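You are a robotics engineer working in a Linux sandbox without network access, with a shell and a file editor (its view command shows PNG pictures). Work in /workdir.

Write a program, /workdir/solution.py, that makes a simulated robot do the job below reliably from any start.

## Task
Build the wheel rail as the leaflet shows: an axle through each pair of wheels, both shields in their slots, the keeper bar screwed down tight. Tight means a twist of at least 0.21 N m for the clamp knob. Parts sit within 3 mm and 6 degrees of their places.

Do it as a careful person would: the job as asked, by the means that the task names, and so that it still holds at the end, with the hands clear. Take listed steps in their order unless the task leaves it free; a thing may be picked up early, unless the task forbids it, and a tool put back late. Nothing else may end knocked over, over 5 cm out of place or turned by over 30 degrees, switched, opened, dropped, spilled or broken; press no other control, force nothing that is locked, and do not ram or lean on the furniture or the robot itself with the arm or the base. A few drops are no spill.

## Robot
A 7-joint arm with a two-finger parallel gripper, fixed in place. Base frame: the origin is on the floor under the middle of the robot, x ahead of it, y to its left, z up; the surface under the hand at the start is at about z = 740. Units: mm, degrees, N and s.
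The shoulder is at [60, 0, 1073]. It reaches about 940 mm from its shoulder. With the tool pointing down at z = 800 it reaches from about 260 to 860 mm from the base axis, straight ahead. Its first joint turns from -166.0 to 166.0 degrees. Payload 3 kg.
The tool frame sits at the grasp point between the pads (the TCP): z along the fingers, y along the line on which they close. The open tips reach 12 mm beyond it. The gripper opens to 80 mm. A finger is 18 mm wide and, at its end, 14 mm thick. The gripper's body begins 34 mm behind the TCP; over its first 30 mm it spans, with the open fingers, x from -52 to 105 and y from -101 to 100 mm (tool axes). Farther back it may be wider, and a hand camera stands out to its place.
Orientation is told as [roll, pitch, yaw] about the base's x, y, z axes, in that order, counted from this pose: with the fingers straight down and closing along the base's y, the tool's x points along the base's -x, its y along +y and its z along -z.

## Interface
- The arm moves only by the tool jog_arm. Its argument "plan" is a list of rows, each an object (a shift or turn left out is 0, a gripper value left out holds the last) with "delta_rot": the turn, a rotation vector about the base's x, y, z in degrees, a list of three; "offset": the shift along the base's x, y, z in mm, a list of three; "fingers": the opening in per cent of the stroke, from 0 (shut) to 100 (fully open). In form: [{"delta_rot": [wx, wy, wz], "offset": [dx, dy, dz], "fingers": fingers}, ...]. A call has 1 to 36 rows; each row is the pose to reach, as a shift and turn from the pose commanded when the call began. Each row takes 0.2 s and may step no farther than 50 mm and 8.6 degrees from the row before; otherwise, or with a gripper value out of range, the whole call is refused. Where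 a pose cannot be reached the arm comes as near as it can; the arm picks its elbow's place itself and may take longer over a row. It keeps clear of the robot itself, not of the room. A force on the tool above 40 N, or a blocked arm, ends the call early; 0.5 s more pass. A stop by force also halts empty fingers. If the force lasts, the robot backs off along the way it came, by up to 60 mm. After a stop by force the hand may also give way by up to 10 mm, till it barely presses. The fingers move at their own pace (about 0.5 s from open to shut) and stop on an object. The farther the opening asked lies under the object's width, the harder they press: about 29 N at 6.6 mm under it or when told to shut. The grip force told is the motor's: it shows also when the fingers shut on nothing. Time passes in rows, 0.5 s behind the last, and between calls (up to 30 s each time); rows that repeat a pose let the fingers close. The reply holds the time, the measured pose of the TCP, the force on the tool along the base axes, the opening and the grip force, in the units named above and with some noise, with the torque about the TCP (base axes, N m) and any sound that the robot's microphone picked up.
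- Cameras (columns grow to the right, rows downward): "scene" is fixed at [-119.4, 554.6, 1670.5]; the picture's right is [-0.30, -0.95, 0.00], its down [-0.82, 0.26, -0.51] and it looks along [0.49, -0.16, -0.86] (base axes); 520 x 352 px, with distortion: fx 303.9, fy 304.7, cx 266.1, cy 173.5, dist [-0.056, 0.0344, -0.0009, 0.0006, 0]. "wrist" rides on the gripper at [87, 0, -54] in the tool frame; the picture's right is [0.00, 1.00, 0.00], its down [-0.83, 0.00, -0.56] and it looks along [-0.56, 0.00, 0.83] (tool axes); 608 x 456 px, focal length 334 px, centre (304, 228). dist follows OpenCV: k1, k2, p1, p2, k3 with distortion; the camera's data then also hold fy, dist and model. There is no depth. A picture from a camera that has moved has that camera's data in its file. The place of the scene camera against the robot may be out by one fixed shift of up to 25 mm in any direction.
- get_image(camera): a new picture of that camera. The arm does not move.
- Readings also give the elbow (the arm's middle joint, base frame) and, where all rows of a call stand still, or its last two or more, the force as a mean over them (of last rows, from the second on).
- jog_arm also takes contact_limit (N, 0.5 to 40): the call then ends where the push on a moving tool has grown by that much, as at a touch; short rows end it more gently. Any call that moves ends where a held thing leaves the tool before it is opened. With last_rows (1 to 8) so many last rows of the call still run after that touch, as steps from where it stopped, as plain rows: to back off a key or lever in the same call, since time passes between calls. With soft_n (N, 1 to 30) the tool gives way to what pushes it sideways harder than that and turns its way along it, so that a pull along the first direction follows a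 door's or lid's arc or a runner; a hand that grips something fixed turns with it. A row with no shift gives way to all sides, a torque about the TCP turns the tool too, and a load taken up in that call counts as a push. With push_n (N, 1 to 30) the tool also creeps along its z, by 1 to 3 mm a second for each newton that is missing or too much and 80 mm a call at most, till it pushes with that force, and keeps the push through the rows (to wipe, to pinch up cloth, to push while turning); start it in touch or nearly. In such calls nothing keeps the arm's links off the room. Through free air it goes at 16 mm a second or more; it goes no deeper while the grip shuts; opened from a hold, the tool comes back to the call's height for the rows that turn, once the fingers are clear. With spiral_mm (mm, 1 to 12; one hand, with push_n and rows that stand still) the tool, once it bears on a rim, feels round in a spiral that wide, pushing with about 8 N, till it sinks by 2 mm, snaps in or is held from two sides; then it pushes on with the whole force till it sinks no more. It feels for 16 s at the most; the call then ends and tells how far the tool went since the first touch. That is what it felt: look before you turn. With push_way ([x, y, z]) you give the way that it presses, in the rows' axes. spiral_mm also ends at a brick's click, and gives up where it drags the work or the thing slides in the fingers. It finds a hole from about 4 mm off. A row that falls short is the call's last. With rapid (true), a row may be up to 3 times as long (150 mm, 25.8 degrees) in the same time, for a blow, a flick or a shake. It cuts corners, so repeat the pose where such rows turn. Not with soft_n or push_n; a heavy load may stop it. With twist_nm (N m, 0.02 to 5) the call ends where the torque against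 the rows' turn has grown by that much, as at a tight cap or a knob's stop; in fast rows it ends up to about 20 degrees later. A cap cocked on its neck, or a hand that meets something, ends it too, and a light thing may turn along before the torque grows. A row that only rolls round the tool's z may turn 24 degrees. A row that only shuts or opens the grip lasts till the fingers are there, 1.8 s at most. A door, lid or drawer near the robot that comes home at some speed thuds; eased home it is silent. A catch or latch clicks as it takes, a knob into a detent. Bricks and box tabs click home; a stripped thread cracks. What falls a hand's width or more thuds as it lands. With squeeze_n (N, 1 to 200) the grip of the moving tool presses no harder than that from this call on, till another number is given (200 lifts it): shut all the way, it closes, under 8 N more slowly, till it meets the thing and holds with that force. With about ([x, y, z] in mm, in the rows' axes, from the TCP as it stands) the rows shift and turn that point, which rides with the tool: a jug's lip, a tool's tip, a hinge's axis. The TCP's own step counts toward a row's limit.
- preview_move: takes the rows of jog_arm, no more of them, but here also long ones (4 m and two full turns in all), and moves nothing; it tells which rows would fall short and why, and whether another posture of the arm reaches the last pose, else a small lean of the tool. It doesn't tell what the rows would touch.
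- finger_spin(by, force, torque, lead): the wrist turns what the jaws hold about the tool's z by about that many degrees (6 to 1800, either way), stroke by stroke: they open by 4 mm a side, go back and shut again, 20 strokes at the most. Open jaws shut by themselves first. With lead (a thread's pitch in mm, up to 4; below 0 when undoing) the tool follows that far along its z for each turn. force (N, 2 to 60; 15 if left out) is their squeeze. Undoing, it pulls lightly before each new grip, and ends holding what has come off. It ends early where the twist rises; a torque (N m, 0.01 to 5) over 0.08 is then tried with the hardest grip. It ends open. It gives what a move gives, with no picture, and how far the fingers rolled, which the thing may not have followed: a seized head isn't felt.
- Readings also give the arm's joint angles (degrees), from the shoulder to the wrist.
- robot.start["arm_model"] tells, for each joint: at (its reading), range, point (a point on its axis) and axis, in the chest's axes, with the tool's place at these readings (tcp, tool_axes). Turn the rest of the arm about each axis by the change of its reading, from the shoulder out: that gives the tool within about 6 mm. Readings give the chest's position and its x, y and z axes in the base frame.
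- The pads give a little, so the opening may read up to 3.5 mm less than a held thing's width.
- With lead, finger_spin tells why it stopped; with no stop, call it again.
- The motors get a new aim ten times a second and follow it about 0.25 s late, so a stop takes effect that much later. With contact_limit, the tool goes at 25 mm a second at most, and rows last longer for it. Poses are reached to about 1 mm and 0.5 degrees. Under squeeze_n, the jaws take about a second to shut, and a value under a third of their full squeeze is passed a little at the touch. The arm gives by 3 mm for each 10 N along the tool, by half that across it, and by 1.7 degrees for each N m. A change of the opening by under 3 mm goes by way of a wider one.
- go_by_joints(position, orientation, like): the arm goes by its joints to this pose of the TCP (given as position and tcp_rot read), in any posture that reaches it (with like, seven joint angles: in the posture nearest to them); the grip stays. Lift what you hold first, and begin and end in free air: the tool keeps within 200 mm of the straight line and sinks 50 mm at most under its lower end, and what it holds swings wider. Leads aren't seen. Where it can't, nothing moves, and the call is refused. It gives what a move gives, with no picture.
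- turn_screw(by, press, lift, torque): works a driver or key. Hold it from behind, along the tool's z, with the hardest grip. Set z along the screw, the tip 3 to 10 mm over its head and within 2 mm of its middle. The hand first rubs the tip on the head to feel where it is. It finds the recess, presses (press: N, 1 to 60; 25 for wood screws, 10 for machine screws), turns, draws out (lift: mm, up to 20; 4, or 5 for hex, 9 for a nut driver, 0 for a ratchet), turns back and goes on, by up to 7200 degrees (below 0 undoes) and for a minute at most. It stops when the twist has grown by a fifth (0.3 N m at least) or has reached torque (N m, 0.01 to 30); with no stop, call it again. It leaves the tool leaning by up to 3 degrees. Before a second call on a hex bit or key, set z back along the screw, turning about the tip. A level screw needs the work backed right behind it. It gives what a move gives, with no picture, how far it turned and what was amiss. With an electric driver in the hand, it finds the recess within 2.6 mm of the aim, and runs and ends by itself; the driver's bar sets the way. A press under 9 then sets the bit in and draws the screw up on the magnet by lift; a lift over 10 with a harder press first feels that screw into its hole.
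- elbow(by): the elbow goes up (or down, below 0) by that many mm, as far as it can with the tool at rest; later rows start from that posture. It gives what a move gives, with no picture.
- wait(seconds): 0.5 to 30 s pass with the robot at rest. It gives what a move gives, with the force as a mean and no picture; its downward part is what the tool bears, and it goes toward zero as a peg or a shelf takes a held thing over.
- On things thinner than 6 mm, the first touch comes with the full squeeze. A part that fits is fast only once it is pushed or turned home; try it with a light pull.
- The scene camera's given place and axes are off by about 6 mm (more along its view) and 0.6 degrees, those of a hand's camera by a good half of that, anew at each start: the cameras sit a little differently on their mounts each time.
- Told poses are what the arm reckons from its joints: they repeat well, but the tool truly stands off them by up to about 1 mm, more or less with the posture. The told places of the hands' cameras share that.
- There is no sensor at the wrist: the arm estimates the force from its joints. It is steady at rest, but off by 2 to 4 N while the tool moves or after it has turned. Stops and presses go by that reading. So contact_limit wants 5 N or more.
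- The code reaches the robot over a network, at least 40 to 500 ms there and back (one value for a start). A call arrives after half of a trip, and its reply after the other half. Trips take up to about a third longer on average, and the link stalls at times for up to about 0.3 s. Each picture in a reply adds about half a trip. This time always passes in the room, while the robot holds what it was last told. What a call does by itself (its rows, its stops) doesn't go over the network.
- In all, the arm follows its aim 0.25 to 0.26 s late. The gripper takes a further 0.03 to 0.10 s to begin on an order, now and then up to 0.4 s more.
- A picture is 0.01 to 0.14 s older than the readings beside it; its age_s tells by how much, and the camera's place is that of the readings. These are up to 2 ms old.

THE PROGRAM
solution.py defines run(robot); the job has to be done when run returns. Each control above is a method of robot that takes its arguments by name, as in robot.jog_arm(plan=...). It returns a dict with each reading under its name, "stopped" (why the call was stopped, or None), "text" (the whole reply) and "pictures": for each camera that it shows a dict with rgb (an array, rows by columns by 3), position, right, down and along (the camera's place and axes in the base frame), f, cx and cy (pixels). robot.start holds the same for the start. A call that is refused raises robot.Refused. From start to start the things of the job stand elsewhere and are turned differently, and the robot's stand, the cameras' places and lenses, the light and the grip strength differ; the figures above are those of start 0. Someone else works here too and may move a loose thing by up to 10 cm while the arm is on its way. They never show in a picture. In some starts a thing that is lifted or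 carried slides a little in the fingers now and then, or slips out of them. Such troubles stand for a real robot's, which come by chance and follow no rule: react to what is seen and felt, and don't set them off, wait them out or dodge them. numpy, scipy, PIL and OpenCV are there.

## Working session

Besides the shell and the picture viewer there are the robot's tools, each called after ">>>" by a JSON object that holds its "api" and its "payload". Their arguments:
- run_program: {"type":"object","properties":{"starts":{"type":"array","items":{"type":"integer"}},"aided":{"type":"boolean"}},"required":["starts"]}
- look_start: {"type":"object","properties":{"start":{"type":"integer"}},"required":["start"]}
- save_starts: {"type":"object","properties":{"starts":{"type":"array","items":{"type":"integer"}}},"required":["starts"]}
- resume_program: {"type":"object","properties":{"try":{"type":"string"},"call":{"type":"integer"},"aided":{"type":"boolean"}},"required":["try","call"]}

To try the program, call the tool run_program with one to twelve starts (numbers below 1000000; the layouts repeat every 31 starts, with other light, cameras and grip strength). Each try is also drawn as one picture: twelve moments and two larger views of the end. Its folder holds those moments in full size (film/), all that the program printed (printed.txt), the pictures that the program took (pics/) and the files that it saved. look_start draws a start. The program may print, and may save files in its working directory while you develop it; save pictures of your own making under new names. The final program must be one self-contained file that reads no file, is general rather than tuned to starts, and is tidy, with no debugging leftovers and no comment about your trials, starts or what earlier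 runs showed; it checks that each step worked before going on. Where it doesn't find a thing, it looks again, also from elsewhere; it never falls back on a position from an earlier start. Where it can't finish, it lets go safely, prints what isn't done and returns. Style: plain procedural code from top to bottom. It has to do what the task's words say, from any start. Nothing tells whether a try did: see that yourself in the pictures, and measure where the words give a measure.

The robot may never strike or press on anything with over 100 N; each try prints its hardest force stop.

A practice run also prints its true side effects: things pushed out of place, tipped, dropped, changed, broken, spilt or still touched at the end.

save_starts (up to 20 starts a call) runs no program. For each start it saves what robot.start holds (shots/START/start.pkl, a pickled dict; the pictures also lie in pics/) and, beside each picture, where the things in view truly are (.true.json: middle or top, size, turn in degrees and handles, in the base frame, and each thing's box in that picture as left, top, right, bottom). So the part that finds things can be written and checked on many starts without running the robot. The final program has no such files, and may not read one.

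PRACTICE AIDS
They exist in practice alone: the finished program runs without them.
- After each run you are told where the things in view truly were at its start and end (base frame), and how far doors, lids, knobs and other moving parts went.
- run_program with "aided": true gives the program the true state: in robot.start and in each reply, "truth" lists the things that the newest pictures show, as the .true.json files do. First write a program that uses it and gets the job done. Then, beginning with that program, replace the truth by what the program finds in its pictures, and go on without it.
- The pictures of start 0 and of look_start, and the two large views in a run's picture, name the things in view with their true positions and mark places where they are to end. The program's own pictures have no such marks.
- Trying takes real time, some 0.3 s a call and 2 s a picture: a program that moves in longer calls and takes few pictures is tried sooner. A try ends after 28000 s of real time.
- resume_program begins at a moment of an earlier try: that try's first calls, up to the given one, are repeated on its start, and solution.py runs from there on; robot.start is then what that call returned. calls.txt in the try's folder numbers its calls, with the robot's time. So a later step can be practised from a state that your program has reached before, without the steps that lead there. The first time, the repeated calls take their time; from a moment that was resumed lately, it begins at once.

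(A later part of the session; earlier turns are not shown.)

View /workdir/view/a.png

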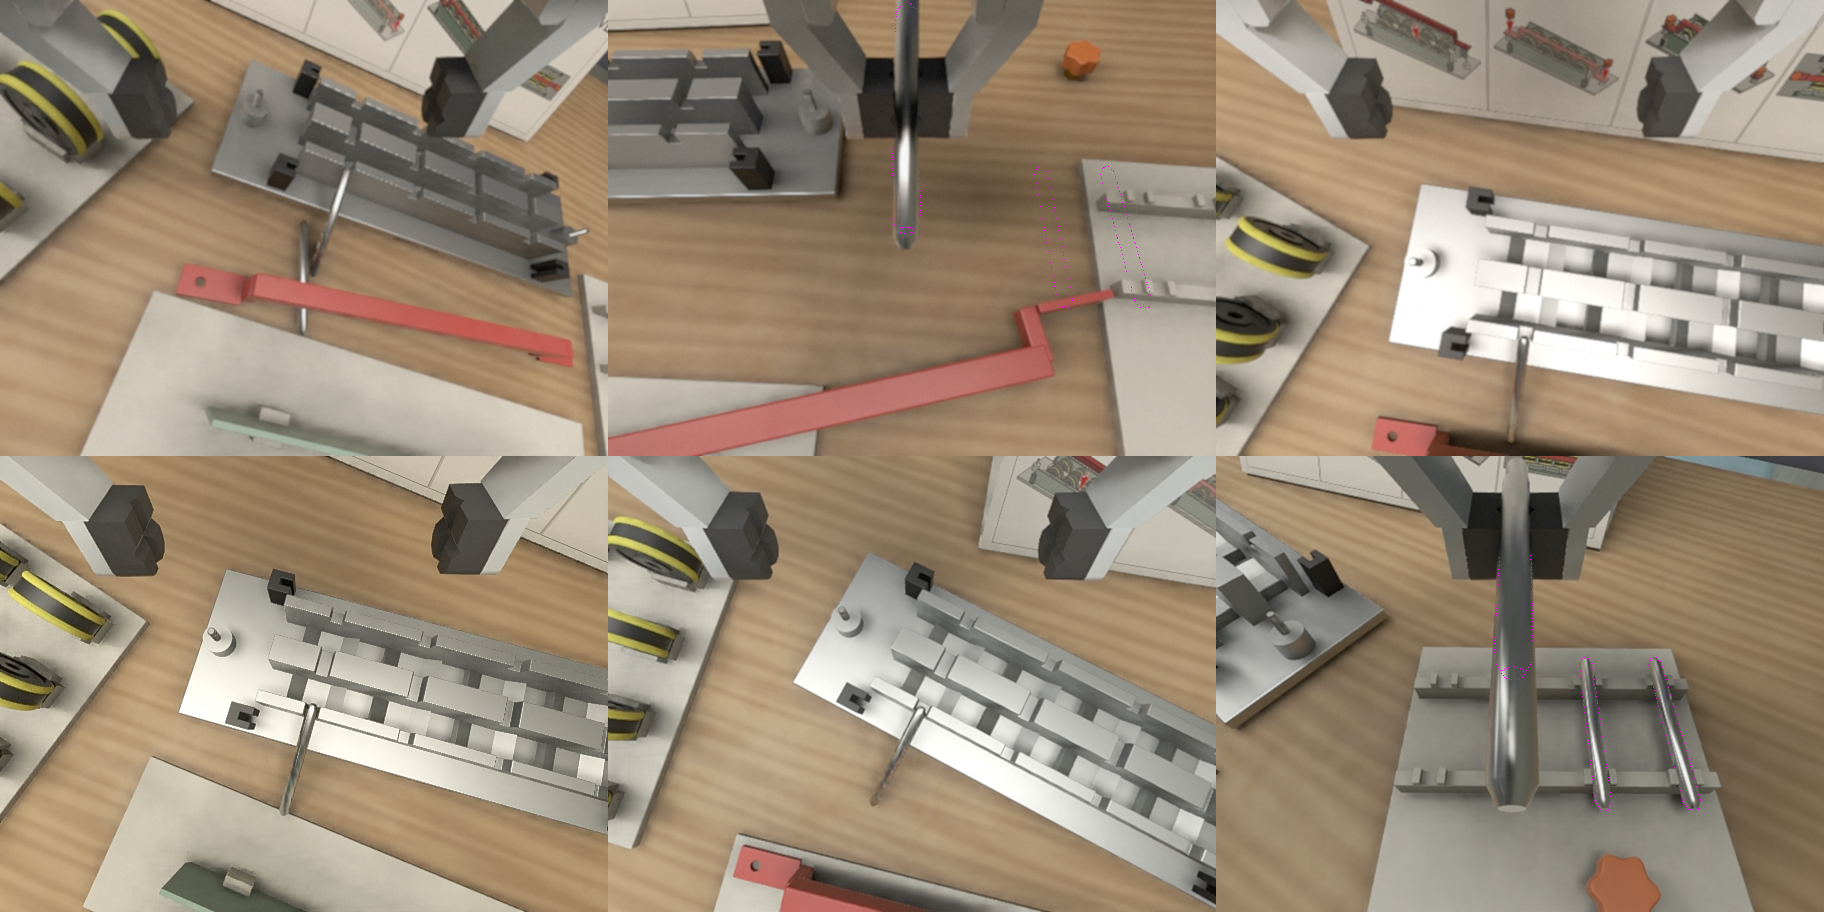

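```bash
cd /workdir && wc -l src/*.py && cat src/a_shapes.py
```

```text
  232 src/a_shapes.py
  389 src/b_vision.py
  284 src/c_motion.py
  308 src/d_find.py
  606 src/e_work.py
   30 src/z_dev.py
 1849 total
"""Builds the wheel rail: wheels, axles, shields, keeper bar and clamp knobs, in that order.

Every thing is a set of convex solids. They serve to measure it by its edges in the wrist
camera's pictures, to tell what hides what, and to keep the hand clear of it.
Units are mm, degrees and N; poses are 4 x 4 matrices.
"""
from itertools import combinations, product

import cv2
import numpy as np
from numpy.linalg import inv, norm
from scipy.ndimage import map_coordinates, maximum_filter1d
from scipy.spatial import ConvexHull
from scipy.spatial.transform import Rotation

BENCH_Z = 740.0
BOARD_TOPS = {'frame': 12, 'wheel tray': 8, 'axle board': 8.3, 'shield tray': 5.2}
SIDES = (-1, 1)
ONE_COLOURED = ('axle', 'shield', 'keeper', 'knob')
UP = np.array([0.0, 0.0, 1.0])


# ---------------------------------------------------------------- poses

def pose(x=0.0, y=0.0, z=0.0, yaw=0.0, pitch=0.0, roll=0.0):
    m = np.eye(4)
    m[:3, :3] = Rotation.from_euler('xyz', [roll, pitch, yaw], degrees=True).as_matrix()
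    m[:3, 3] = x, y, z
    return m


def turn(vector):
    return Rotation.from_rotvec(vector, degrees=True).as_matrix()


def turn_between(a, b):
    """The rotation vector that takes pose a to pose b."""
    return Rotation.from_matrix(b[:3, :3] @ a[:3, :3].T).as_rotvec(degrees=True)


def moved(m, shift, rotation=(0, 0, 0)):
    """The pose shifted, and turned about its own origin."""
    out = m.copy()
    out[:3, :3] = turn(rotation) @ m[:3, :3]
    out[:3, 3] += shift
    return out


def apply(m, points):
    return np.asarray(points, float) @ m[:3, :3].T + m[:3, 3]


def heading(vector):
    return np.degrees(np.arctan2(vector[1], vector[0]))


def tilt(m):
    """The angle between the pose's z and the vertical."""
    return np.degrees(np.arccos(np.clip(m[2, 2], -1, 1)))


def wrap(angle, period=360):
    return (angle + period / 2) % period - period / 2


# ---------------------------------------------------------------- shapes

def grid(xs, ys, zs):
    """All combinations of the coordinates; two of each give a box."""
    return np.array(list(product(*map(np.atleast_1d, (xs, ys, zs)))), float)


def both(value):
    return -value, value


def lathe(axis, profile, centre=(0, 0, 0), count=24):
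    """Rings about a coordinate axis, one for each (place on the axis, radius)."""
    a = np.arange(count) * 2 * np.pi / count
    rings = np.vstack([np.c_[np.full(count, h), r * np.cos(a), r * np.sin(a)] for h, r in profile])
    return np.roll(rings, axis, axis=1) + centre


def border(xs, ys, z, step=45):
    """Points along the sides of a level rectangle."""
    along = [np.linspace(a, b, int((b - a) / step) + 2) for a, b in (xs, ys)]
    return np.vstack([grid(along[0], ys, z), grid(xs, along[1][1:-1], z)])


def depth_outside(shape, points):
    """How far each point lies outside the shape (below 0: inside)."""
    sides = points @ shape['planes'][:, :3].T + shape['planes'][:, 3]
    return np.maximum.reduceat(sides, shape['firsts'], axis=1).min(axis=1)


def make_shape(solids, marks=(), step=1.5):
    """Face planes and edge points of convex solids; marks are (colour, points) to know it by."""
    planes, edges = [], []
    for corners in solids:
        hull = ConvexHull(corners)
        planes.append(np.unique(hull.equations.round(5), axis=0))
        for face, k in product(range(len(hull.simplices)), range(3)):
            other = hull.neighbors[face, k]
            left, right = hull.equations[[face, other], :3]
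            if other > face and left @ right < 0.9999:
                a, b = corners[hull.simplices[face, [k - 1, k - 2]]]
                length = norm(b - a)
                count = max(1, int(length / step))
                points = a + np.outer((np.arange(count) + 0.5) / count, b - a)
                edges.append(np.c_[points, np.tile(np.r_[(b - a) / length, left, right], (count, 1))])
    corners = np.vstack(solids)
    shape = {'planes': np.vstack(planes), 'firsts': np.cumsum([0] + [len(p) for p in planes[:-1]]),
             'low': corners.min(axis=0), 'high': corners.max(axis=0), 'marks': marks}
    edges = np.vstack(edges).reshape(-1, 4, 3)
    point, _, left, right = edges.transpose(1, 0, 2)
    in_the_open = np.minimum(depth_outside(shape, point + 0.1 * left), depth_outside(shape, point + 0.1 * right))
    on_a_flat = depth_outside(shape, point + 0.3 * (left + right)) > 0
    shape['edges'] = edges[(in_the_open > 0) | ~on_a_flat & (depth_outside(shape, point) > -0.05)]
    return shape


def board_marks(xs, ys, z):
    inner, outer = np.array([8, -8]), np.array([-10, 10])
    return [('grey', border(xs + inner, ys + inner, z)), ('wood', border(xs + outer, ys + outer, z))]


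STATIONS = (-96, -32, 32, 96)
STUD_X = 178


def frame_shape():
    solids = [grid(both(195), both(61.5), (0, 12))]
    ends = [(-134, -134)] + [(x + s * 4.2, x + s * 5.3) for x in STATIONS for s in SIDES] + [(134, 134)]
    for ys in (both(8.9), (30.7, 38.4), (-38.4, -30.7)):
        solids.append(grid(both(134), ys, (12, 40.4)))
        for (low_a, top_a), (low_b, top_b) in zip(ends[::2], ends[1::2]):
            solids.append(np.vstack([grid((low_a, low_b), ys, 40.4), grid((top_a, top_b), ys, 49)]))
    post = (((134, 143.2), (42.8, 47.9)), ((134, 143.2), (53.25, 58.4)), ((143.2, 150.8), (42.8, 58.4)))
    solids += [grid(xs, ys, (12, 40.4)) * mirror for xs, ys in post for mirror in grid(SIDES, SIDES, 1)]
    for x in both(STUD_X):
        solids += [lathe(2, ((12, 11), (28.7, 11)), (x, 0, 0)), lathe(2, ((28.7, 2.9), (44.5, 2.9)), (x, 0, 0))]
    posts = grid((-147, -142, -137, 137, 142, 147), (-55, -46, 46, 55), 36)
    return make_shape(solids, board_marks(both(195), both(61.5), 12.1) + [('black', posts)])


def wheel_shape():
    rim = np.array([(4.9, 26.8), (6.2, 27.8), (7.5, 27.9), (8.8, 27.5), (9.7, 26.8), (10, 25.2)])
    solids = [lathe(1, rim * [s, 1], count=48) for s in SIDES] + [lathe(1, ((-4.9, 26.75), (4.9, 26.75)), count=48)]
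    return make_shape(solids, [('yellow', lathe(1, ((-7.5, 28), (7.5, 28))))])


WHEEL_SLOTS = grid(both(44), (-93, -31, 31, 93), 39.3)


def wheel_tray_shape():
    solids = [grid(both(85), both(120), (0, 8))]
    for slot, s in product(WHEEL_SLOTS * [1, 1, 0], SIDES):
        solids.append(grid(both(15), (10.7 * s, 14.7 * s), (8, 20)) + slot)
        solids.append(np.vstack([grid((3 * s, 21 * s), both(10), 8), grid(21 * s, both(10), 18.5)]) + slot)
    return make_shape(solids, board_marks(both(85), both(120), 8.1))


AXLE_SLOTS = grid((-66, -22, 22, 66), 0, 26.3)


def axle_shape():
    return make_shape([lathe(0, ((-46, 2.2), (-42, 4), (42, 4), (46, 2.2)))],
                      [('shiny', grid(np.linspace(-42, 42, 8), 0, 0))], step=0.8)


def axle_board_shape():
    solids = [grid(both(90), (-170, 70), (0, 8.3))] + [grid(both(85), (26 * s, 34 * s), (8.3, 22.4)) for s in SIDES]
    for x, mirror in product(AXLE_SLOTS[:, 0], grid(SIDES, SIDES, 1)):
        solids.append(grid((4.5, 8.3), (26, 34), (22.4, 27)) * mirror + [x, 0, 0])
    return make_shape(solids, board_marks(both(90), (-170, 70), 8.4) + [
        ('plain', grid((-65, 0, 65), (-145, -80), 8.4))])


SHIELD_SLOTS = grid(0, both(21), 28.3)


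def shield_shape():
    return make_shape([grid(both(141.7), both(1.9), both(23))],
                      [('green', grid(np.linspace(-136, 136, 18), 0, (-10, 6, 22)))])


def shield_tray_shape():
    solids = [grid(both(200), (-35, 81), (0, 5.2))]
    for y, mirror in product(SHIELD_SLOTS[:, 1], grid(SIDES, SIDES, 1)):
        solids.append(grid((90, 109.5), (2.6, 9.6), (5.2, 21.2)) * mirror + [0, y, 0])
    return make_shape(solids, board_marks(both(200), (-35, 81), 5.3))


def keeper_shape():
    solids = [grid(both(144), both(7.7), (21.8, 37.7))]
    for s in SIDES:
        solids += [grid((136 * s, 146.5 * s), both(7.7), (0, 30)), grid((146.5 * s, 192 * s), both(10.9), (0, 4.5)),
                   lathe(2, ((3, 3.7), (4.65, 3.7)), (STUD_X * s, 0, 0))]
    inside = np.vstack([grid(np.linspace(-140, 140, 15), both(3), 35), grid((-187, -163, 163, 187), both(6), 2.5)])
    return make_shape(solids, [('red', inside)])


def knob_shape():
    outline = ((14.6, 0.4), (13.9, 1.9), (10.2, 5.6))
    lobe = np.vstack([grid(x, both(y), (10.4, 23.1)) for x, y in outline])
    solids = [apply(pose(yaw=yaw), lobe) for yaw in range(0, 360, 60)]
    solids += [lathe(2, ((10.4, 12.1), (23.1, 12.1))), lathe(2, ((0, 7.8), (10.4, 7.8)))]
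    return make_shape(solids, [('orange', lathe(2, ((12, 4), (20, 9.5)), count=6))], step=0.8)


def leaflet_shape():
    """The leaflet on its stand, from the middle of its lower edge."""
    along = np.linspace(-208, 208, 12)
    return make_shape([np.vstack([grid(both(216), 0, (0, 4)), grid(both(216), 180, (0, 272))])], [
        ('grey', grid(along, 8, 16)), ('grey', grid(along, 56, 88)),
        ('wood', grid(along, -8, 0)), ('wood', grid(both(226), (0, 10, 20), 0))], step=4)


SHAPES = {
    'frame': frame_shape(), 'wheel': wheel_shape(), 'wheel tray': wheel_tray_shape(), 'axle': axle_shape(),
    'axle board': axle_board_shape(), 'shield': shield_shape(), 'shield tray': shield_tray_shape(),
    'keeper': keeper_shape(), 'knob': knob_shape(), 'leaflet': leaflet_shape(),
    'finger': make_shape([grid(both(9), (0, 14), (-8, 11.7)),
                          np.vstack([grid(both(9), (0, 14.5), -8), grid(both(10.5), (0, 26), (-26, -34))])], step=3),
    'open pads': make_shape([grid(both(8.8), ys, (-6.2, 8.75)) * [1, s, 1]
                             for ys in ((40.1, 49.3), (49.32, 54.2)) for s in SIDES]),
    'hand': make_shape([np.vstack([grid(both(18), both(98), -36), grid(both(26), both(102), -50),
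                                   grid(both(33), both(102), -100)]),
                        np.vstack([grid((0, 88), both(30), -48), grid((0, 125), both(30), (-80, -100))]),
                        grid((-52, 0), both(40), (-100, -45)), lathe(2, ((-290, 60), (-100, 60)), count=8)], step=8),
}
```

```bash
cd /workdir && cat src/b_vision.py
```

```text
# ---------------------------------------------------------------- what is known

STATE = {}
THINGS = []
TOOL = {'id': -1, 'kind': 'tool', 'pose': np.eye(4), 'on': None, 'lost': False}


def add_thing(kind, place, on=None):
    """Notes a thing; with `on`, its pose counts from that thing and rides with it."""
    THINGS.append({'id': len(THINGS), 'kind': kind, 'pose': place, 'on': on, 'lost': on is None,
                   'fallen': False, 'placed': False, 'least share': 0.3, 'strokes': 0})
    return THINGS[-1]


def where(thing):
    return where(thing['on']) @ thing['pose'] if thing['on'] else thing['pose']


def set_place(thing, place, on):
    thing['on'], thing['pose'] = on, inv(where(on)) @ place if on else place


def lose(thing):
    """Notes that the thing is not where it was; a part may then lie in any way."""
    thing.update({'lost': True, 'fallen': thing['kind'] in RACKS, 'placed': False})


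def things(*kinds):
    return [thing for thing in THINGS if thing['kind'] in kinds]


def the(kind):
    return things(kind)[0]


def known(thing):
    return not thing['lost'] and (thing['on'] is None or known(thing['on']))


def bodies(among=THINGS, without=()):
    return [(SHAPES[t['kind']], where(t)) for t in among if t not in without and known(t)]


def finger_bodies(tool, opening):
    return [(SHAPES['finger'], tool @ pose(yaw=yaw) @ pose(y=opening / 2)) for yaw in (0, 180)]


# ---------------------------------------------------------------- pictures

WOOD_CHROMA = np.array([0.18, -0.22])
EDGE_MIN = 3.5


def make_view(picture, tool, opening):
    rgb = picture['rgb'].astype(np.float32)
    return {'rgb': rgb, 'tones': 16 * np.sqrt(cv2.GaussianBlur(rgb, (0, 0), 0.6) + 10), 'tool': tool,
            'fingers': finger_bodies(tool, opening), 'f': picture['f'],
            'centre': np.array([picture['cx'], picture['cy']]) - 0.5}


def camera(view):
    return view['tool'] @ STATE['mount']


def project(view, points):
    """Pixels of the points, and which of them lie in the picture."""
    local = apply(inv(camera(view)), points)
    pixels = view['centre'] + view['f'] * local[:, :2] / np.maximum(local[:, 2:], 1)
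    size = view['rgb'].shape[1::-1]
    return pixels, (local[:, 2] > 10) & (pixels > 3).all(axis=1) & (pixels < np.subtract(size, 4)).all(axis=1)


def hidden(points, eye, obstacles, grown=-0.1):
    """Which points have an obstacle, grown by so much, between them and the eye."""
    out = np.zeros(len(points), bool)
    for shape, place in obstacles:
        to_local = inv(place)
        start, end = apply(to_local, points), apply(to_local, eye)
        ray = end - start + 1e-9
        a, b = (shape['low'] - grown - start) / ray, (shape['high'] + grown - start) / ray
        near = ~out & (np.minimum(a, b).max(axis=1).clip(0) < np.maximum(a, b).min(axis=1))
        if near.any():
            normals, offsets = shape['planes'][:, :3], shape['planes'][:, 3] - grown
            at_start, at_end = start[near] @ normals.T + offsets, normals @ end + offsets
            crossing = at_start / (at_start - at_end + 1e-9)
            enter = np.where(at_start > 0, np.where(at_end > 0, 2, crossing), 0)
            leave = np.where((at_start <= 0) & (at_end > 0), crossing, 1)
            out[near] = (np.maximum.reduceat(enter, shape['firsts'], axis=1)
                         < np.minimum.reduceat(leave, shape['firsts'], axis=1)).any(axis=1)
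    return out


def in_sight(view, points, obstacles):
    seen = project(view, points)[1]
    eye = camera(view)[:3, 3]
    seen[seen] = ~hidden(points[seen], eye, view['fingers'], 0.6)
    seen[seen] = ~hidden(points[seen], eye, obstacles)
    return seen


def chroma(view):
    """Log red and log blue against green, and log green."""
    logs = np.log(cv2.GaussianBlur(view['rgb'], (0, 0), 0.7) + 8)
    return np.dstack([logs[..., 0] - logs[..., 1], logs[..., 2] - logs[..., 1], logs[..., 1]])


def balance_colours(views):
    """Takes the bench's wood, the commonest warm colour, as the reference for all colours."""
    pixels = np.vstack([chroma(view)[::4, ::4].reshape(-1, 3) for view in views])
    wood = np.median(pixels[pixels[:, 0] - pixels[:, 1] > 0.3], axis=0)
    for _ in range(3):
        wood = np.median(pixels[norm(pixels[:, :2] - wood[:2], axis=1) < 0.12], axis=0)
    STATE['cast'] = wood - np.r_[WOOD_CHROMA, 0]


def colours(view):
    if 'colours' not in view:
        red, blue, light = (chroma(view) - STATE['cast']).transpose(2, 0, 1)
        grey = np.hypot(red + 0.01, blue - 0.025) < 0.1
        contrast = cv2.morphologyEx(light, cv2.MORPH_GRADIENT, np.ones((7, 7)))
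        streaks = sum(cv2.morphologyEx(light, way, np.ones((9, 9))) for way in (cv2.MORPH_TOPHAT, cv2.MORPH_BLACKHAT))
        view['colours'] = {
            'wood': np.hypot(red - WOOD_CHROMA[0], blue - WOOD_CHROMA[1]) < 0.11,
            'grey': grey & (light > -0.8), 'black': (light < -0.7) & (np.hypot(red, blue) < 0.2),
            'plain': grey & (contrast < 0.12),
            'shiny': (cv2.blur(streaks, (5, 5)) > 0.13) & (np.hypot(red, blue) < 0.22),
            'yellow': (blue < -0.25) & (red < -0.25 * blue), 'green': (red < -0.065) & (blue < -0.3 * red),
            'orange': (red > 0.36) & (blue < -0.4 * red), 'red': (red > 0.3) & (blue > -0.3 * red),
            'brass': (red > 0.1) & (blue < -0.4) & (blue < -1.7 * red)}
    return view['colours']


def coloured(view, colour, points):
    column, row = project(view, points)[0].round().astype(int).T
    return colours(view)[colour][row, column]


def colour_share(thing, views):
    """The share of a thing's marks in sight that show its colour."""
    hits, obstacles = [], bodies(without=[thing] if thing['kind'] in ONE_COLOURED else [])
    for view, (colour, marks) in product(views, SHAPES[thing['kind']]['marks']):
        points = apply(where(thing), marks)
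        hits += list(coloured(view, colour, points[in_sight(view, points, obstacles)]))
    return np.mean(hits) if len(hits) > 2 else 0.0


# ---------------------------------------------------------------- finding things roughly

CELL = 4
CELL_XS, CELL_YS = np.arange(-400, 1100, CELL), np.arange(-1000, 1050, CELL)


def uncovered(view, covers):
    """1 in the pixels that neither the fingers nor the covers take up, else 0."""
    free = np.ones(view['rgb'].shape[:2], np.float32)
    for shape, place in view['fingers'] + covers:
        points = apply(place, shape['edges'][:, 0])
        pixels, inside = project(view, points[apply(inv(camera(view)), points)[:, 2] > 10])
        if inside.any():
            outline = cv2.convexHull(pixels.astype(np.int32))
            cv2.fillConvexPoly(free, outline, 0)
            cv2.polylines(free, [outline], True, 0, 7)
    return free


def cells_to_pixels(view, z):
    lens = np.array([[view['f'], 0, view['centre'][0]], [0, view['f'], view['centre'][1]], [0, 0, 1]])
    cells = np.array([[0, CELL, CELL_XS[0]], [CELL, 0, CELL_YS[0]], [0, 0, z], [0, 0, 1]])
    return lens @ inv(camera(view))[:3] @ cells


def plan_map(views, frees, colour, z, doubt=0.1):
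    """Seen from above: how far the views agree that the colour lies at that height."""
    total, count = 0.3 * doubt, doubt
    for view, free in zip(views, frees):
        layers = cv2.warpPerspective(np.dstack([colours(view)[colour] * free, free]), cells_to_pixels(view, z),
                                     (len(CELL_YS), len(CELL_XS)), flags=cv2.INTER_LINEAR | cv2.WARP_INVERSE_MAP)
        total, count = total + layers[..., 0], count + layers[..., 1]
    return total / np.maximum(count, 3 * doubt)


def likely_places(marks, views, covers, z, yaws, count=3):
    """The level poses at height z at which the views best show the marks, with their scores."""
    margin = 300 // CELL
    rows, columns = len(CELL_XS), len(CELL_YS)
    frees = [uncovered(view, covers) for view in views]
    maps = {(colour, h): np.pad((plan_map(views, frees, colour, z + h) * 100).astype(np.int16), margin)
            for colour, points in marks for h in set(points[:, 2])}
    best, best_yaw = np.zeros((rows, columns), np.int16), np.zeros((rows, columns))
    for yaw in yaws:
        score = np.zeros_like(best)
        for colour, points in marks:
            cells = (apply(pose(yaw=yaw), points)[:, :2] / CELL).round().astype(int) + margin
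            for (i, j), h in zip(cells, points[:, 2]):
                score += maps[colour, h][i:i + rows, j:j + columns]
        best_yaw[score > best] = yaw
        best = np.maximum(best, score)
    places = []
    for _ in range(count):
        i, j = np.unravel_index(best.argmax(), best.shape)
        score = best[i, j] / 100 / sum(len(points) for _, points in marks)
        places.append((score, pose(CELL_XS[i], CELL_YS[j], z, best_yaw[i, j])))
        cv2.circle(best, (int(j), int(i)), 24 // CELL, 0, -1)
    return places


def work_area():
    """1 in the cells that were bare wood at the start or lie by a board."""
    area = cv2.erode(STATE['wood'], np.ones((3, 3)), borderValue=0)
    for shape, place in bodies(things(*BOARD_TOPS)):
        corners = apply(place, grid(*zip(shape['low'] - 50, shape['high'] + 50)))
        cells = (corners[:, 1::-1] - [CELL_YS[0], CELL_XS[0]]) / CELL
        cv2.fillConvexPoly(area, cv2.convexHull(cells.astype(np.int32)), 1)
    return area


def unexplained(view, kind):
    """1 in the pixels where no other thing could be taken for a part of that kind, else 0."""
    drawings = [(shape, place @ pose(0, 26, 39)) for shape, place in bodies(things('leaflet'))]
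    free = uncovered(view, bodies(things(kind)) + drawings)
    if kind == 'axle':
        free *= cv2.warpPerspective(work_area(), cells_to_pixels(view, STATE['bench']), free.shape[::-1])
        for thing in filter(known, THINGS):
            for column, row in visible_edges(thing, view)[1].round().astype(int).tolist():
                cv2.circle(free, (column, row), 4, 0, -1)
    return free


def likely_poses(kind, views, avoid=(), count=8):
    """The poses, however turned, at which the views best show a part's colour, with their scores.
    They are bred from random tries, away from the places to avoid."""
    chance = np.random.default_rng(0)
    colour, edges = SHAPES[kind]['marks'][0][0], SHAPES[kind]['edges']
    edges = chance.permutation(edges[edges[:, 0, 2] > 10] if kind == 'knob' else edges)[:90]
    marks, halo = (edges[:, 0] + out * (edges[:, 2] + edges[:, 3]) for out in (-1.3 if kind == 'axle' else -0.6, 4))
    frees = [unexplained(view, kind) for view in views]
    corner = np.array([CELL_XS[0], CELL_YS[0], STATE['bench'] - 2])
    volume = np.dstack([plan_map(views, frees, colour, corner[2] + z, 1) for z in range(0, 120, CELL)])
    cells = np.argwhere(volume > 0.4)
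    for place in avoid:
        cells = cells[norm((corner + CELL * cells - place[:3, 3])[:, :2], axis=1) > 70]
    if not len(cells):
        return []
    weights = volume[tuple(cells.T)].astype(float) ** 10
    angles = np.c_[chance.uniform(-180, 180, 20000), chance.laplace(0, 12, 20000), chance.uniform(-180, 180, 20000)]
    tries = np.c_[corner + CELL * chance.choice(cells, 20000, p=weights / weights.sum()), angles]
    tries[:, :3] -= Rotation.from_euler('xyz', angles, degrees=True).apply(chance.choice(marks, 20000))

    def score(numbers, points):
        turns = Rotation.from_euler('xyz', numbers[:, 3:], degrees=True).as_matrix()
        points = (turns @ points.T + (numbers[:, :3] - corner)[..., None]) / CELL
        return map_coordinates(volume, points.transpose(1, 0, 2), order=1).mean(axis=1)

    def merit(numbers):
        return score(numbers, marks) - 0.35 * score(numbers, halo) - (kind == 'axle') * abs(numbers[:, 4]) / 250

    tries = tries[np.argsort(-merit(tries))[:400]]
    sizes = norm([marks[:, [1, 2]], marks[:, [0, 2]], marks[:, [0, 1]]], axis=2).max(axis=1)
    for step in np.geomspace(8, 0.7, 16):
        brood = tries + chance.normal(0, step, (16, *tries.shape)) * np.r_[0.6, 0.6, 0.6, np.degrees(1 / sizes)]
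        brood[0] = tries
        scores = merit(brood.reshape(-1, 6)).reshape(16, -1)
        tries = brood[scores.argmax(axis=0), np.arange(len(tries))]
    poses = []
    for k in np.argsort(-scores.max(axis=0)):
        place = pose(*tries[k, :3], *tries[k, :2:-1])
        apart = [depth_outside(SHAPES[kind], apply(inv(other) @ place, marks)).max() for _, other in poses]
        if len(poses) < count and min(apart, default=np.inf) > 5:
            poses.append((score(tries[[k]], marks)[0], place))
    return poses


# ---------------------------------------------------------------- measuring things by their edges

def visible_edges(thing, view):
    """Points on the edges and outlines that the view shows, with their pixels and normals."""
    place, edges = where(thing), SHAPES[thing['kind']]['edges']
    to_eye = apply(inv(place), camera(view)[:3, 3]) - edges[:, 0]
    left, right = ((edges[:, side] * to_eye).sum(axis=1) > 0 for side in (2, 3))
    sharp = (edges[:, 2] * edges[:, 3]).sum(axis=1) < 0.7
    edges = edges[(left != right) | sharp & left]
    points = apply(place, edges[:, 0])
    pixels = project(view, points)[0]
    along = project(view, apply(place, edges[:, 0] + 0.1 * edges[:, 1]))[0] - pixels
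    along /= norm(along, axis=1, keepdims=True) + 1e-12
    spacing = np.where(abs(along) > 0.7, 4, 2)
    keep = np.unique(np.c_[pixels // spacing, spacing], axis=0, return_index=True)[1]
    keep = keep[in_sight(view, points[keep], bodies())]
    return points[keep], pixels[keep], along[keep, ::-1] * [1, -1]


def edge_profiles(view, pixels, normals, reach):
    """The strength of edges across each pixel, in half pixels from -reach to reach."""
    steps = np.arange(-2 * reach - 1, 2 * reach + 2) / 2
    tones = 0
    for aside in (-1.5, 0, 1.5):
        at = (pixels + normals[:, ::-1] * [aside, -aside])[:, None] + normals[:, None] * steps[:, None]
        tones = tones + cv2.remap(view['tones'], at.astype(np.float32), None, cv2.INTER_CUBIC,
                                  borderMode=cv2.BORDER_REPLICATE) / 3
    return norm(tones[:, 2:] - tones[:, :-2], axis=2)


def nearest_edges(profiles):
    """For each profile: the offset in pixels of its clearest edge, and whether there is one."""
    before, here, after = profiles[:, :-2], profiles[:, 1:-1], profiles[:, 2:]
    offsets = (np.arange(here.shape[1]) - here.shape[1] // 2) / 2
    peaks = (here >= before) & (here > after) & (here > EDGE_MIN)
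    best = np.arange(len(here)), (peaks * np.sqrt(here) / (1 + (offsets / offsets[-1]) ** 2)).argmax(axis=1)
    curve = np.minimum(before[best] - 2 * here[best] + after[best], -1e-6)
    return offsets[best[1]] + 0.25 * (before[best] - after[best]) / curve * peaks[best], peaks[best]


def edge_evidence(thing, views, axes, reach):
    """Edge profiles, and how each edge shifts with the thing (6 columns) and with the camera (6 more)."""
    profiles, slopes = [np.zeros((0, 4 * reach + 1))], [np.zeros((0, 12))]
    for view in views:
        points, pixels, normals = visible_edges(thing, view)
        if len(points):
            eye = camera(view)
            local = apply(inv(eye), points)
            pull = np.c_[normals, -(normals * local[:, :2]).sum(axis=1) / local[:, 2]] * view['f'] / local[:, 2:]
            world = pull @ eye[:3, :3].T
            lever = np.radians(np.cross(points - where(thing)[:3, 3], world))
            in_tool = -world @ view['tool'][:3, :3]
            tool_lever = np.radians(np.cross(apply(inv(view['tool']), points), in_tool))
            slopes.append(np.c_[world @ axes, lever @ axes, in_tool, tool_lever])
            profiles.append(edge_profiles(view, pixels, normals, reach))
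    return np.vstack(profiles), np.vstack(slopes)


def best_guess(profiles, slopes, spread):
    """Tries many small changes of pose and returns the one that lays most edges on edges."""
    chance = np.random.default_rng(0)
    some = chance.permutation(len(slopes))[:400]
    strength, slopes = profiles[some] / (profiles[some] + 2 * EDGE_MIN), slopes[some]
    middle, best = strength.shape[1] // 2, np.zeros(len(spread))
    for scale in (1, 0.4, 0.15):
        width = 1 + 2 * int(0.25 * scale * np.median(norm(slopes * spread, axis=1)))
        blurred = cv2.blur(maximum_filter1d(strength, width, axis=1), (width, 1))
        tries = (best + chance.uniform(-scale, scale, (1500, len(spread))) * spread).clip(-spread, spread)
        tries[0] = best
        columns = (2 * tries @ slopes.T + middle).round().astype(int).clip(0, 2 * middle)
        scores = blurred[np.arange(len(slopes)), columns].mean(axis=1)
        best = tries[(scores - 0.004 * ((tries / spread) ** 2).sum(axis=1)).argmax()]
    return best


def fit(thing, views, spread, axes=np.eye(3), mount_spread=(1e-4,) * 6):
    """Moves the thing, by about the spread at most (3 shifts, 3 turns), till its edges lie on those
    in the views, and with a mount spread the camera too. Returns the share of its edges found;
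    edges that run a rare way count more."""
    spread, total = np.r_[spread, mount_spread], np.zeros(12)
    share = 0.0
    for reach in (30, 4, 3, 2, 2):
        profiles, slopes = edge_evidence(thing, views, axes, reach)
        if len(slopes) < 12:
            return 0.0
        if reach > 4:
            change = best_guess(profiles, slopes, spread)
        else:
            offsets, found = nearest_edges(profiles)
            change, prior = np.zeros(12), (3 / spread) ** 2
            for _ in range(5):
                weighted = slopes.T * found / (1 + ((offsets - slopes @ change) * 4 / reach) ** 2)
                change = np.linalg.solve(weighted @ slopes + np.diag(prior), weighted @ offsets - prior * total)
            telling = slopes[:, :3] ** 2
            share = np.average(found & (abs(offsets - slopes @ change) < 0.8),
                               weights=1 + telling @ (1 / (telling.mean(axis=0) + 0.05 * telling.mean())))
        total += change
        set_place(thing, moved(where(thing), axes @ change[:3], axes @ change[3:6]), thing['on'])
        STATE['mount'] = moved(np.eye(4), change[6:9], change[9:]) @ STATE['mount']
    return share


def best_fit(thing, starts, views, spread, axes):
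    """Fits the thing from each starting pose and keeps the best fit, the first unless another is clearly better."""
    fits = []
    for thing['pose'] in starts:
        fits.append((fit(thing, views, spread, axes) * (0.84 if fits else 1), thing['pose']))
    log('    . fits', np.array([f[0] for f in fits])) if len(fits) > 1 else 0  #DEV
    share, thing['pose'] = max(fits, key=lambda result: result[0])
    return share


def level(shift, yaw, height=0.01, tilt=0.001):
    """The spread for a thing that stands on something level."""
    return shift, shift, height, tilt, tilt, yaw
```

```bash
cd /workdir && cat src/c_motion.py
```

```text
# ---------------------------------------------------------------- where the hand can be

DOWN = np.diag([-1.0, 1.0, -1.0, 1.0])
SHOULDER = np.array([60.0, 0.0, 1073.0])
UPPER_ARM, FOREARM = 326.6, 392.8
WRIST_RANGE = (-105, 195)
CARRY_Z = 882


class Trouble(Exception):
    """A step did not go as it should."""


class Blocked(Trouble):
    """A part cannot be had for now."""


def tool_pose(radius, bearing, z, roll, lean_x, lean_y):
    """The tool's pose from its place, roll and lean, counted round the shoulder."""
    upright = pose(radius, 0, z, roll) @ DOWN
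    return pose(*SHOULDER[:2], yaw=bearing) @ moved(upright, 0, (lean_x, lean_y, 0))


def tool_numbers(tool):
    """The reverse of tool_pose."""
    bearing = heading(tool[:3, 3] - SHOULDER)
    local = inv(pose(*SHOULDER[:2], yaw=bearing)) @ tool @ DOWN
    axis = np.cross(UP, local[:3, 2])
    lean = axis / (norm(axis) + 1e-12) * np.degrees(np.arctan2(norm(axis), local[2, 2]))
    middle = np.mean(WRIST_RANGE)
    roll = middle + wrap(heading(turn(-lean) @ local[:3, 0]) - middle)
    return np.array([local[0, 3], bearing, local[2, 3], roll, lean[0], lean[1]])


def distance_out(place):
    return norm((place[:3, 3] - SHOULDER)[:2])


def within_reach(tool):
    """Whether the arm's length and its last two joints allow the pose, with the elbow up."""
    axis = tool[:3, 2]
    last_joint = tool[:3, 3] - 207 * axis - SHOULDER
    across = last_joint - last_joint @ axis * axis
    wrist = last_joint - 88 * across / norm(across)
    stretch, out = norm(wrist), norm(wrist[:2])
    if not (218 < stretch < 714 and norm(last_joint[:2]) > 230):
        return False
    at_wrist = np.degrees(np.arccos((FOREARM ** 2 + stretch ** 2 - UPPER_ARM ** 2) / (2 * FOREARM * stretch)))
    forearm = pose(yaw=heading(wrist), pitch=at_wrist + 12 - heading((out, wrist[2])))[:3, 0]
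    bend = heading((forearm @ axis, forearm @ across / norm(across)))
    missed = any(norm((goal - tool)[:3, 3]) < 60 and norm(turn_between(goal, tool)) < 15 for goal in STATE['missed'])
    roll_left = np.ptp(WRIST_RANGE) / 2 - abs(tool_numbers(tool)[3] - np.mean(WRIST_RANGE))
    return bend > -25 and roll_left > max(0, -1.5 * bend) and not missed


def held():
    return [thing for thing in THINGS if thing['on'] is TOOL]


def too_near(body, other, margin):
    for (shape, place), (other_shape, other_place) in ((body, other), (other, body)):
        points = apply(inv(other_place) @ place, shape['edges'][:, 0])
        points = points[((points > other_shape['low'] - margin) & (points < other_shape['high'] + margin)).all(axis=1)]
        if len(points) and depth_outside(other_shape, points).min() < margin:
            return True
    return False


def bounds(body):
    shape, place = body
    corners = apply(place, grid(*zip(shape['low'], shape['high'])))
    return corners.min(axis=0), corners.max(axis=0)


def lowest_point(movers):
    return min(apply(place, shape['edges'][:, 0])[:, 2].min() for shape, place in movers)


def all_clear(movers, without, margin):
    """Whether the bodies keep the margin from all known things but those left out."""
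    boxes = [bounds(mover) for mover in movers]
    for body in bodies(without=without):
        low, high = bounds(body)
        for mover, (mover_low, mover_high) in zip(movers, boxes):
            if (mover_low < high + margin).all() and (low < mover_high + margin).all():
                if too_near(mover, body, margin):
                    return False
    return True


def floor_under(place):
    """The height of the bench, or of the board on it, under the place."""
    spot = np.array([[*place[:2, 3], STATE['bench'] + 1]])
    return STATE['bench'] + max([0] + [top for kind, top in BOARD_TOPS.items() if known(the(kind))
                                       and depth_outside(SHAPES[kind], apply(inv(where(the(kind))), spot)) < 0])


def over_bench(tool, margin=15):
    """Whether the hand and the wrist keep inside the bench's ends, where a wall may stand."""
    local = inv(STATE['bench middle']) @ tool
    hand = abs(apply(local, SHAPES['hand']['edges'][:, 0])[:, 0]).max()
    wrist = abs(apply(local, (0, 0, -230))[0]) + 115
    return max(hand, wrist) + margin < STATE['bench length'] / 2


def hand_fits(tool, opening, without=(), margin=0.3):
    hand = finger_bodies(tool, opening) + [(SHAPES['hand'], tool)]
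    return (within_reach(tool) and over_bench(tool) and lowest_point(hand) > STATE['bench']
            and all_clear(hand, held() + list(without), margin))


# ---------------------------------------------------------------- moving

def note(reply):
    roll, pitch, yaw = reply['tcp_rot']
    TOOL['pose'] = pose(*reply['position'], yaw, pitch, roll) @ DOWN
    STATE['reply'], STATE['opening'] = reply, reply['opening']


def follow(path, openings=None, **options):
    """Runs through the poses, one a row. Returns False where a touch that was asked for ends it."""
    openings = openings or [None] * len(path)
    for first in range(0, len(path), 36):
        rows = []
        for goal, opening in zip(path[first:first + 36], openings[first:]):
            rows.append({'offset': (goal - STATE['aim'])[:3, 3].tolist(),
                         'delta_rot': turn_between(STATE['aim'], goal).tolist()})
            if opening is not None:
                rows[-1]['fingers'] = min(100.0, opening / 0.8)
        note(STATE['robot'].jog_arm(plan=rows, **options))
        stopped = STATE['reply']['stopped']
        if stopped and 'left the tool' in stopped:
            note(STATE['robot'].wait(seconds=0.5))
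            STATE['aim'] = TOOL['pose']
            if not held():
                return follow(path[first:], openings[first:], **options)
        reached = TOOL['pose']
        miss, miss_turn = (reached - goal)[:3, 3], turn_between(goal, reached)
        trace(len(rows), options, miss, miss_turn)  #DEV
        astray = goal is not STATE['aim'] and (norm(miss) > 6 or norm(miss_turn) > 4)
        drift = 0 if 'contact_limit' in options else 0.3
        STATE['aim'] = reached if stopped or astray and drift else moved(goal, drift * miss, drift * miss_turn)
        for part in held():
            if STATE['opening'] < part['width'] / 3:
                set_place(part, where(part), None)
                lose(part)
                raise Trouble(f"the {part['kind']} has slipped out of the fingers")
        if stopped or astray:
            if 'contact_limit' in options:
                return False
            STATE['mishaps'] += 1
            STATE['missed'] += [] if stopped else [goal]
            raise Blocked(f"a move fell short ({stopped or 'out of reach'})")
    return True


def line(start, goal, step):
    shift, rotation = (goal - start)[:3, 3], turn_between(start, goal)
    count = int(max(norm(shift) / step, norm(rotation) / 7.5)) + 1
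    return [moved(start, shift * k / count, rotation * k / count) for k in range(1, count + 1)]


def move(goal, step=30):
    follow(line(STATE['aim'], goal, step) + [goal])


def feel(goal, force=7, step=4):
    """Goes slowly to the goal. Returns False where the tool meets something first."""
    return follow(line(STATE['aim'], goal, step), contact_limit=force)


def set_fingers(opening, **options):
    follow([STATE['aim']] * 2, [opening] * 2, **options)


def raised(tool, z=CARRY_Z):
    return moved(tool, UP * max(0, z - tool[2, 3]))


def straighten_arm():
    """Brings the elbow back over the arm where it has wandered aside."""
    if abs(STATE['reply']['joint angles'][2]) > 40:
        move(raised(STATE['aim'], 950))
        reply, (_, bearing, _, roll, _, _) = STATE['reply'], tool_numbers(TOOL['pose'])
        note(STATE['robot'].go_by_joints(position=reply['position'], orientation=reply['tcp_rot'],
                                         like=[bearing, 0, 0, 130, 0, 40, -roll]))
        STATE['aim'] = TOOL['pose']
        log('straightened', reply['joint angles'], STATE['reply']['joint angles'])  #DEV


def arc(start, end, drawn_in):
    """Poses a row apart on a way round the shoulder, drawn in by so much at its middle."""
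    a, b = tool_numbers(start), tool_numbers(end)
    wound = -STATE['reply']['joint angles'][6]
    a[3] = wound + wrap(a[3] - wound)
    count = int(max(abs(b - a)[3] / 16, drawn_in / 20)) + 1
    while True:
        way = [tool_pose(*(a + (b - a) * t - [drawn_in * np.sin(np.pi * t), 0, 0, 0, 0, 0]))
               for t in np.linspace(0, 1, count + 1)]
        longest = max(max(norm((q - p)[:3, 3]) / 45, norm(turn_between(p, q)) / 8) for p, q in zip(way, way[1:]))
        if longest < 1:
            return way
        count = int(count * longest) + 1


def travel(goal, opening=None):
    """Goes up, round the shoulder and down to the goal, drawing in to pass what stands in the way."""
    if not held() and STATE['reply']['grip_force'] > 5 and STATE['opening'] > 2:
        set_fingers(STATE['opening'] + 6)
    straighten_arm()
    start, end = raised(STATE['aim']), raised(goal)
    ways = []
    for drawn_in in (0, 60, 130, 220):
        way = arc(start, end, drawn_in)
        ways.append((sum(not hand_fits(step, 80, margin=10) for step in way[2:-2]) / len(way), way))
        if not ways[-1][0]:
            break
    way = min(ways, key=lambda choice: choice[0])[1]
    log('    . ways', np.array([w[0] for w in ways])) if ways[0][0] else 0  #DEV
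    path = line(STATE['aim'], start, 30) + way[1:] + line(end, goal, 30) + [goal]
    rising = len(line(STATE['aim'], start, 30))
    follow(path, [None] * rising + [None if held() else opening] * (len(path) - rising))


def approach(goal, opening):
    """Goes straight to a goal close by, else from above."""
    close_by = norm((goal - STATE['aim'])[:3, 3]) < 45 and norm(turn_between(STATE['aim'], goal)) < 45
    if close_by and STATE['reply']['grip_force'] < 5:
        move(goal)
    else:
        travel(moved(goal, UP * 22), opening)
        if not feel(goal, 9):
            raise Trouble('the fingers met something on the way down')


def snap():
    picture = STATE['robot'].get_image(camera='wrist')['pictures']['wrist']
    tool = TOOL['pose'].copy()
    tool[:3, :3] = camera_axes(picture) @ STATE['told mount'][:3, :3].T
    keep(tool)  #DEV
    return make_view(picture, tool, STATE['opening'])


def camera_axes(picture):
    return Rotation.from_matrix(np.array([picture['right'], picture['down'], picture['along']]).T).as_matrix()


def viewpoints(place, across, height):
    """The tool's poses for a picture of the place that the arm can take, those from straight above first."""
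    bearing = heading(place[:3, 3] - SHOULDER)
    for aside, (pitch, back) in product((0, 20, -20, 35, -35), (
            (26, 0), (26, -60), (15, 50), (0, 120), (-15, 200), (26, 90), (35, -110), (0, 220), (-15, 300))):
        eye = pose(*place[:2, 3], STATE['bench'], bearing, roll=aside) @ pose(-back, 0, height, across, pitch) @ DOWN
        tool = eye @ pose(*-STATE['mount'][:3, 3])
        if hand_fits(tool, 80, margin=8):
            yield tool


def look_from(tool):
    if tool is None:
        raise Blocked('a place to look at is out of reach')
    travel(tool, 80)
    return snap()


def look_down_on(thing, height=255):
    """A picture from above, with a long thing's length across it."""
    place = where(thing)
    across = wrap(heading(place[:3, 0]) + 90 - heading(place[:3, 3] - SHOULDER), 180)
    return look_from(next(viewpoints(place, across * (thing['kind'] in ('frame', 'shield', 'keeper')), height), None))


def look_around(place):
    """Pictures of the place from three points that lie well out of line, and else as near to it as may be."""
    def merit(tools):
        eyes = np.array([(tool @ STATE['mount'] - place)[:3, 3] * [1, 1, 0] for tool in tools])
        sides = eyes - np.roll(eyes, 1, axis=0)
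        out_of_line = norm(np.cross(sides[0], sides[1])) / norm(sides, axis=1).max()
        return min(out_of_line, 105) - norm(eyes) / 6

    tools = list(viewpoints(place, 0, 270))
    tools = max(combinations(tools, 3), key=merit, default=tools)
    return [look_from(tool) for tool in sorted(tools, key=lambda tool: tool_numbers(tool)[1])]
```

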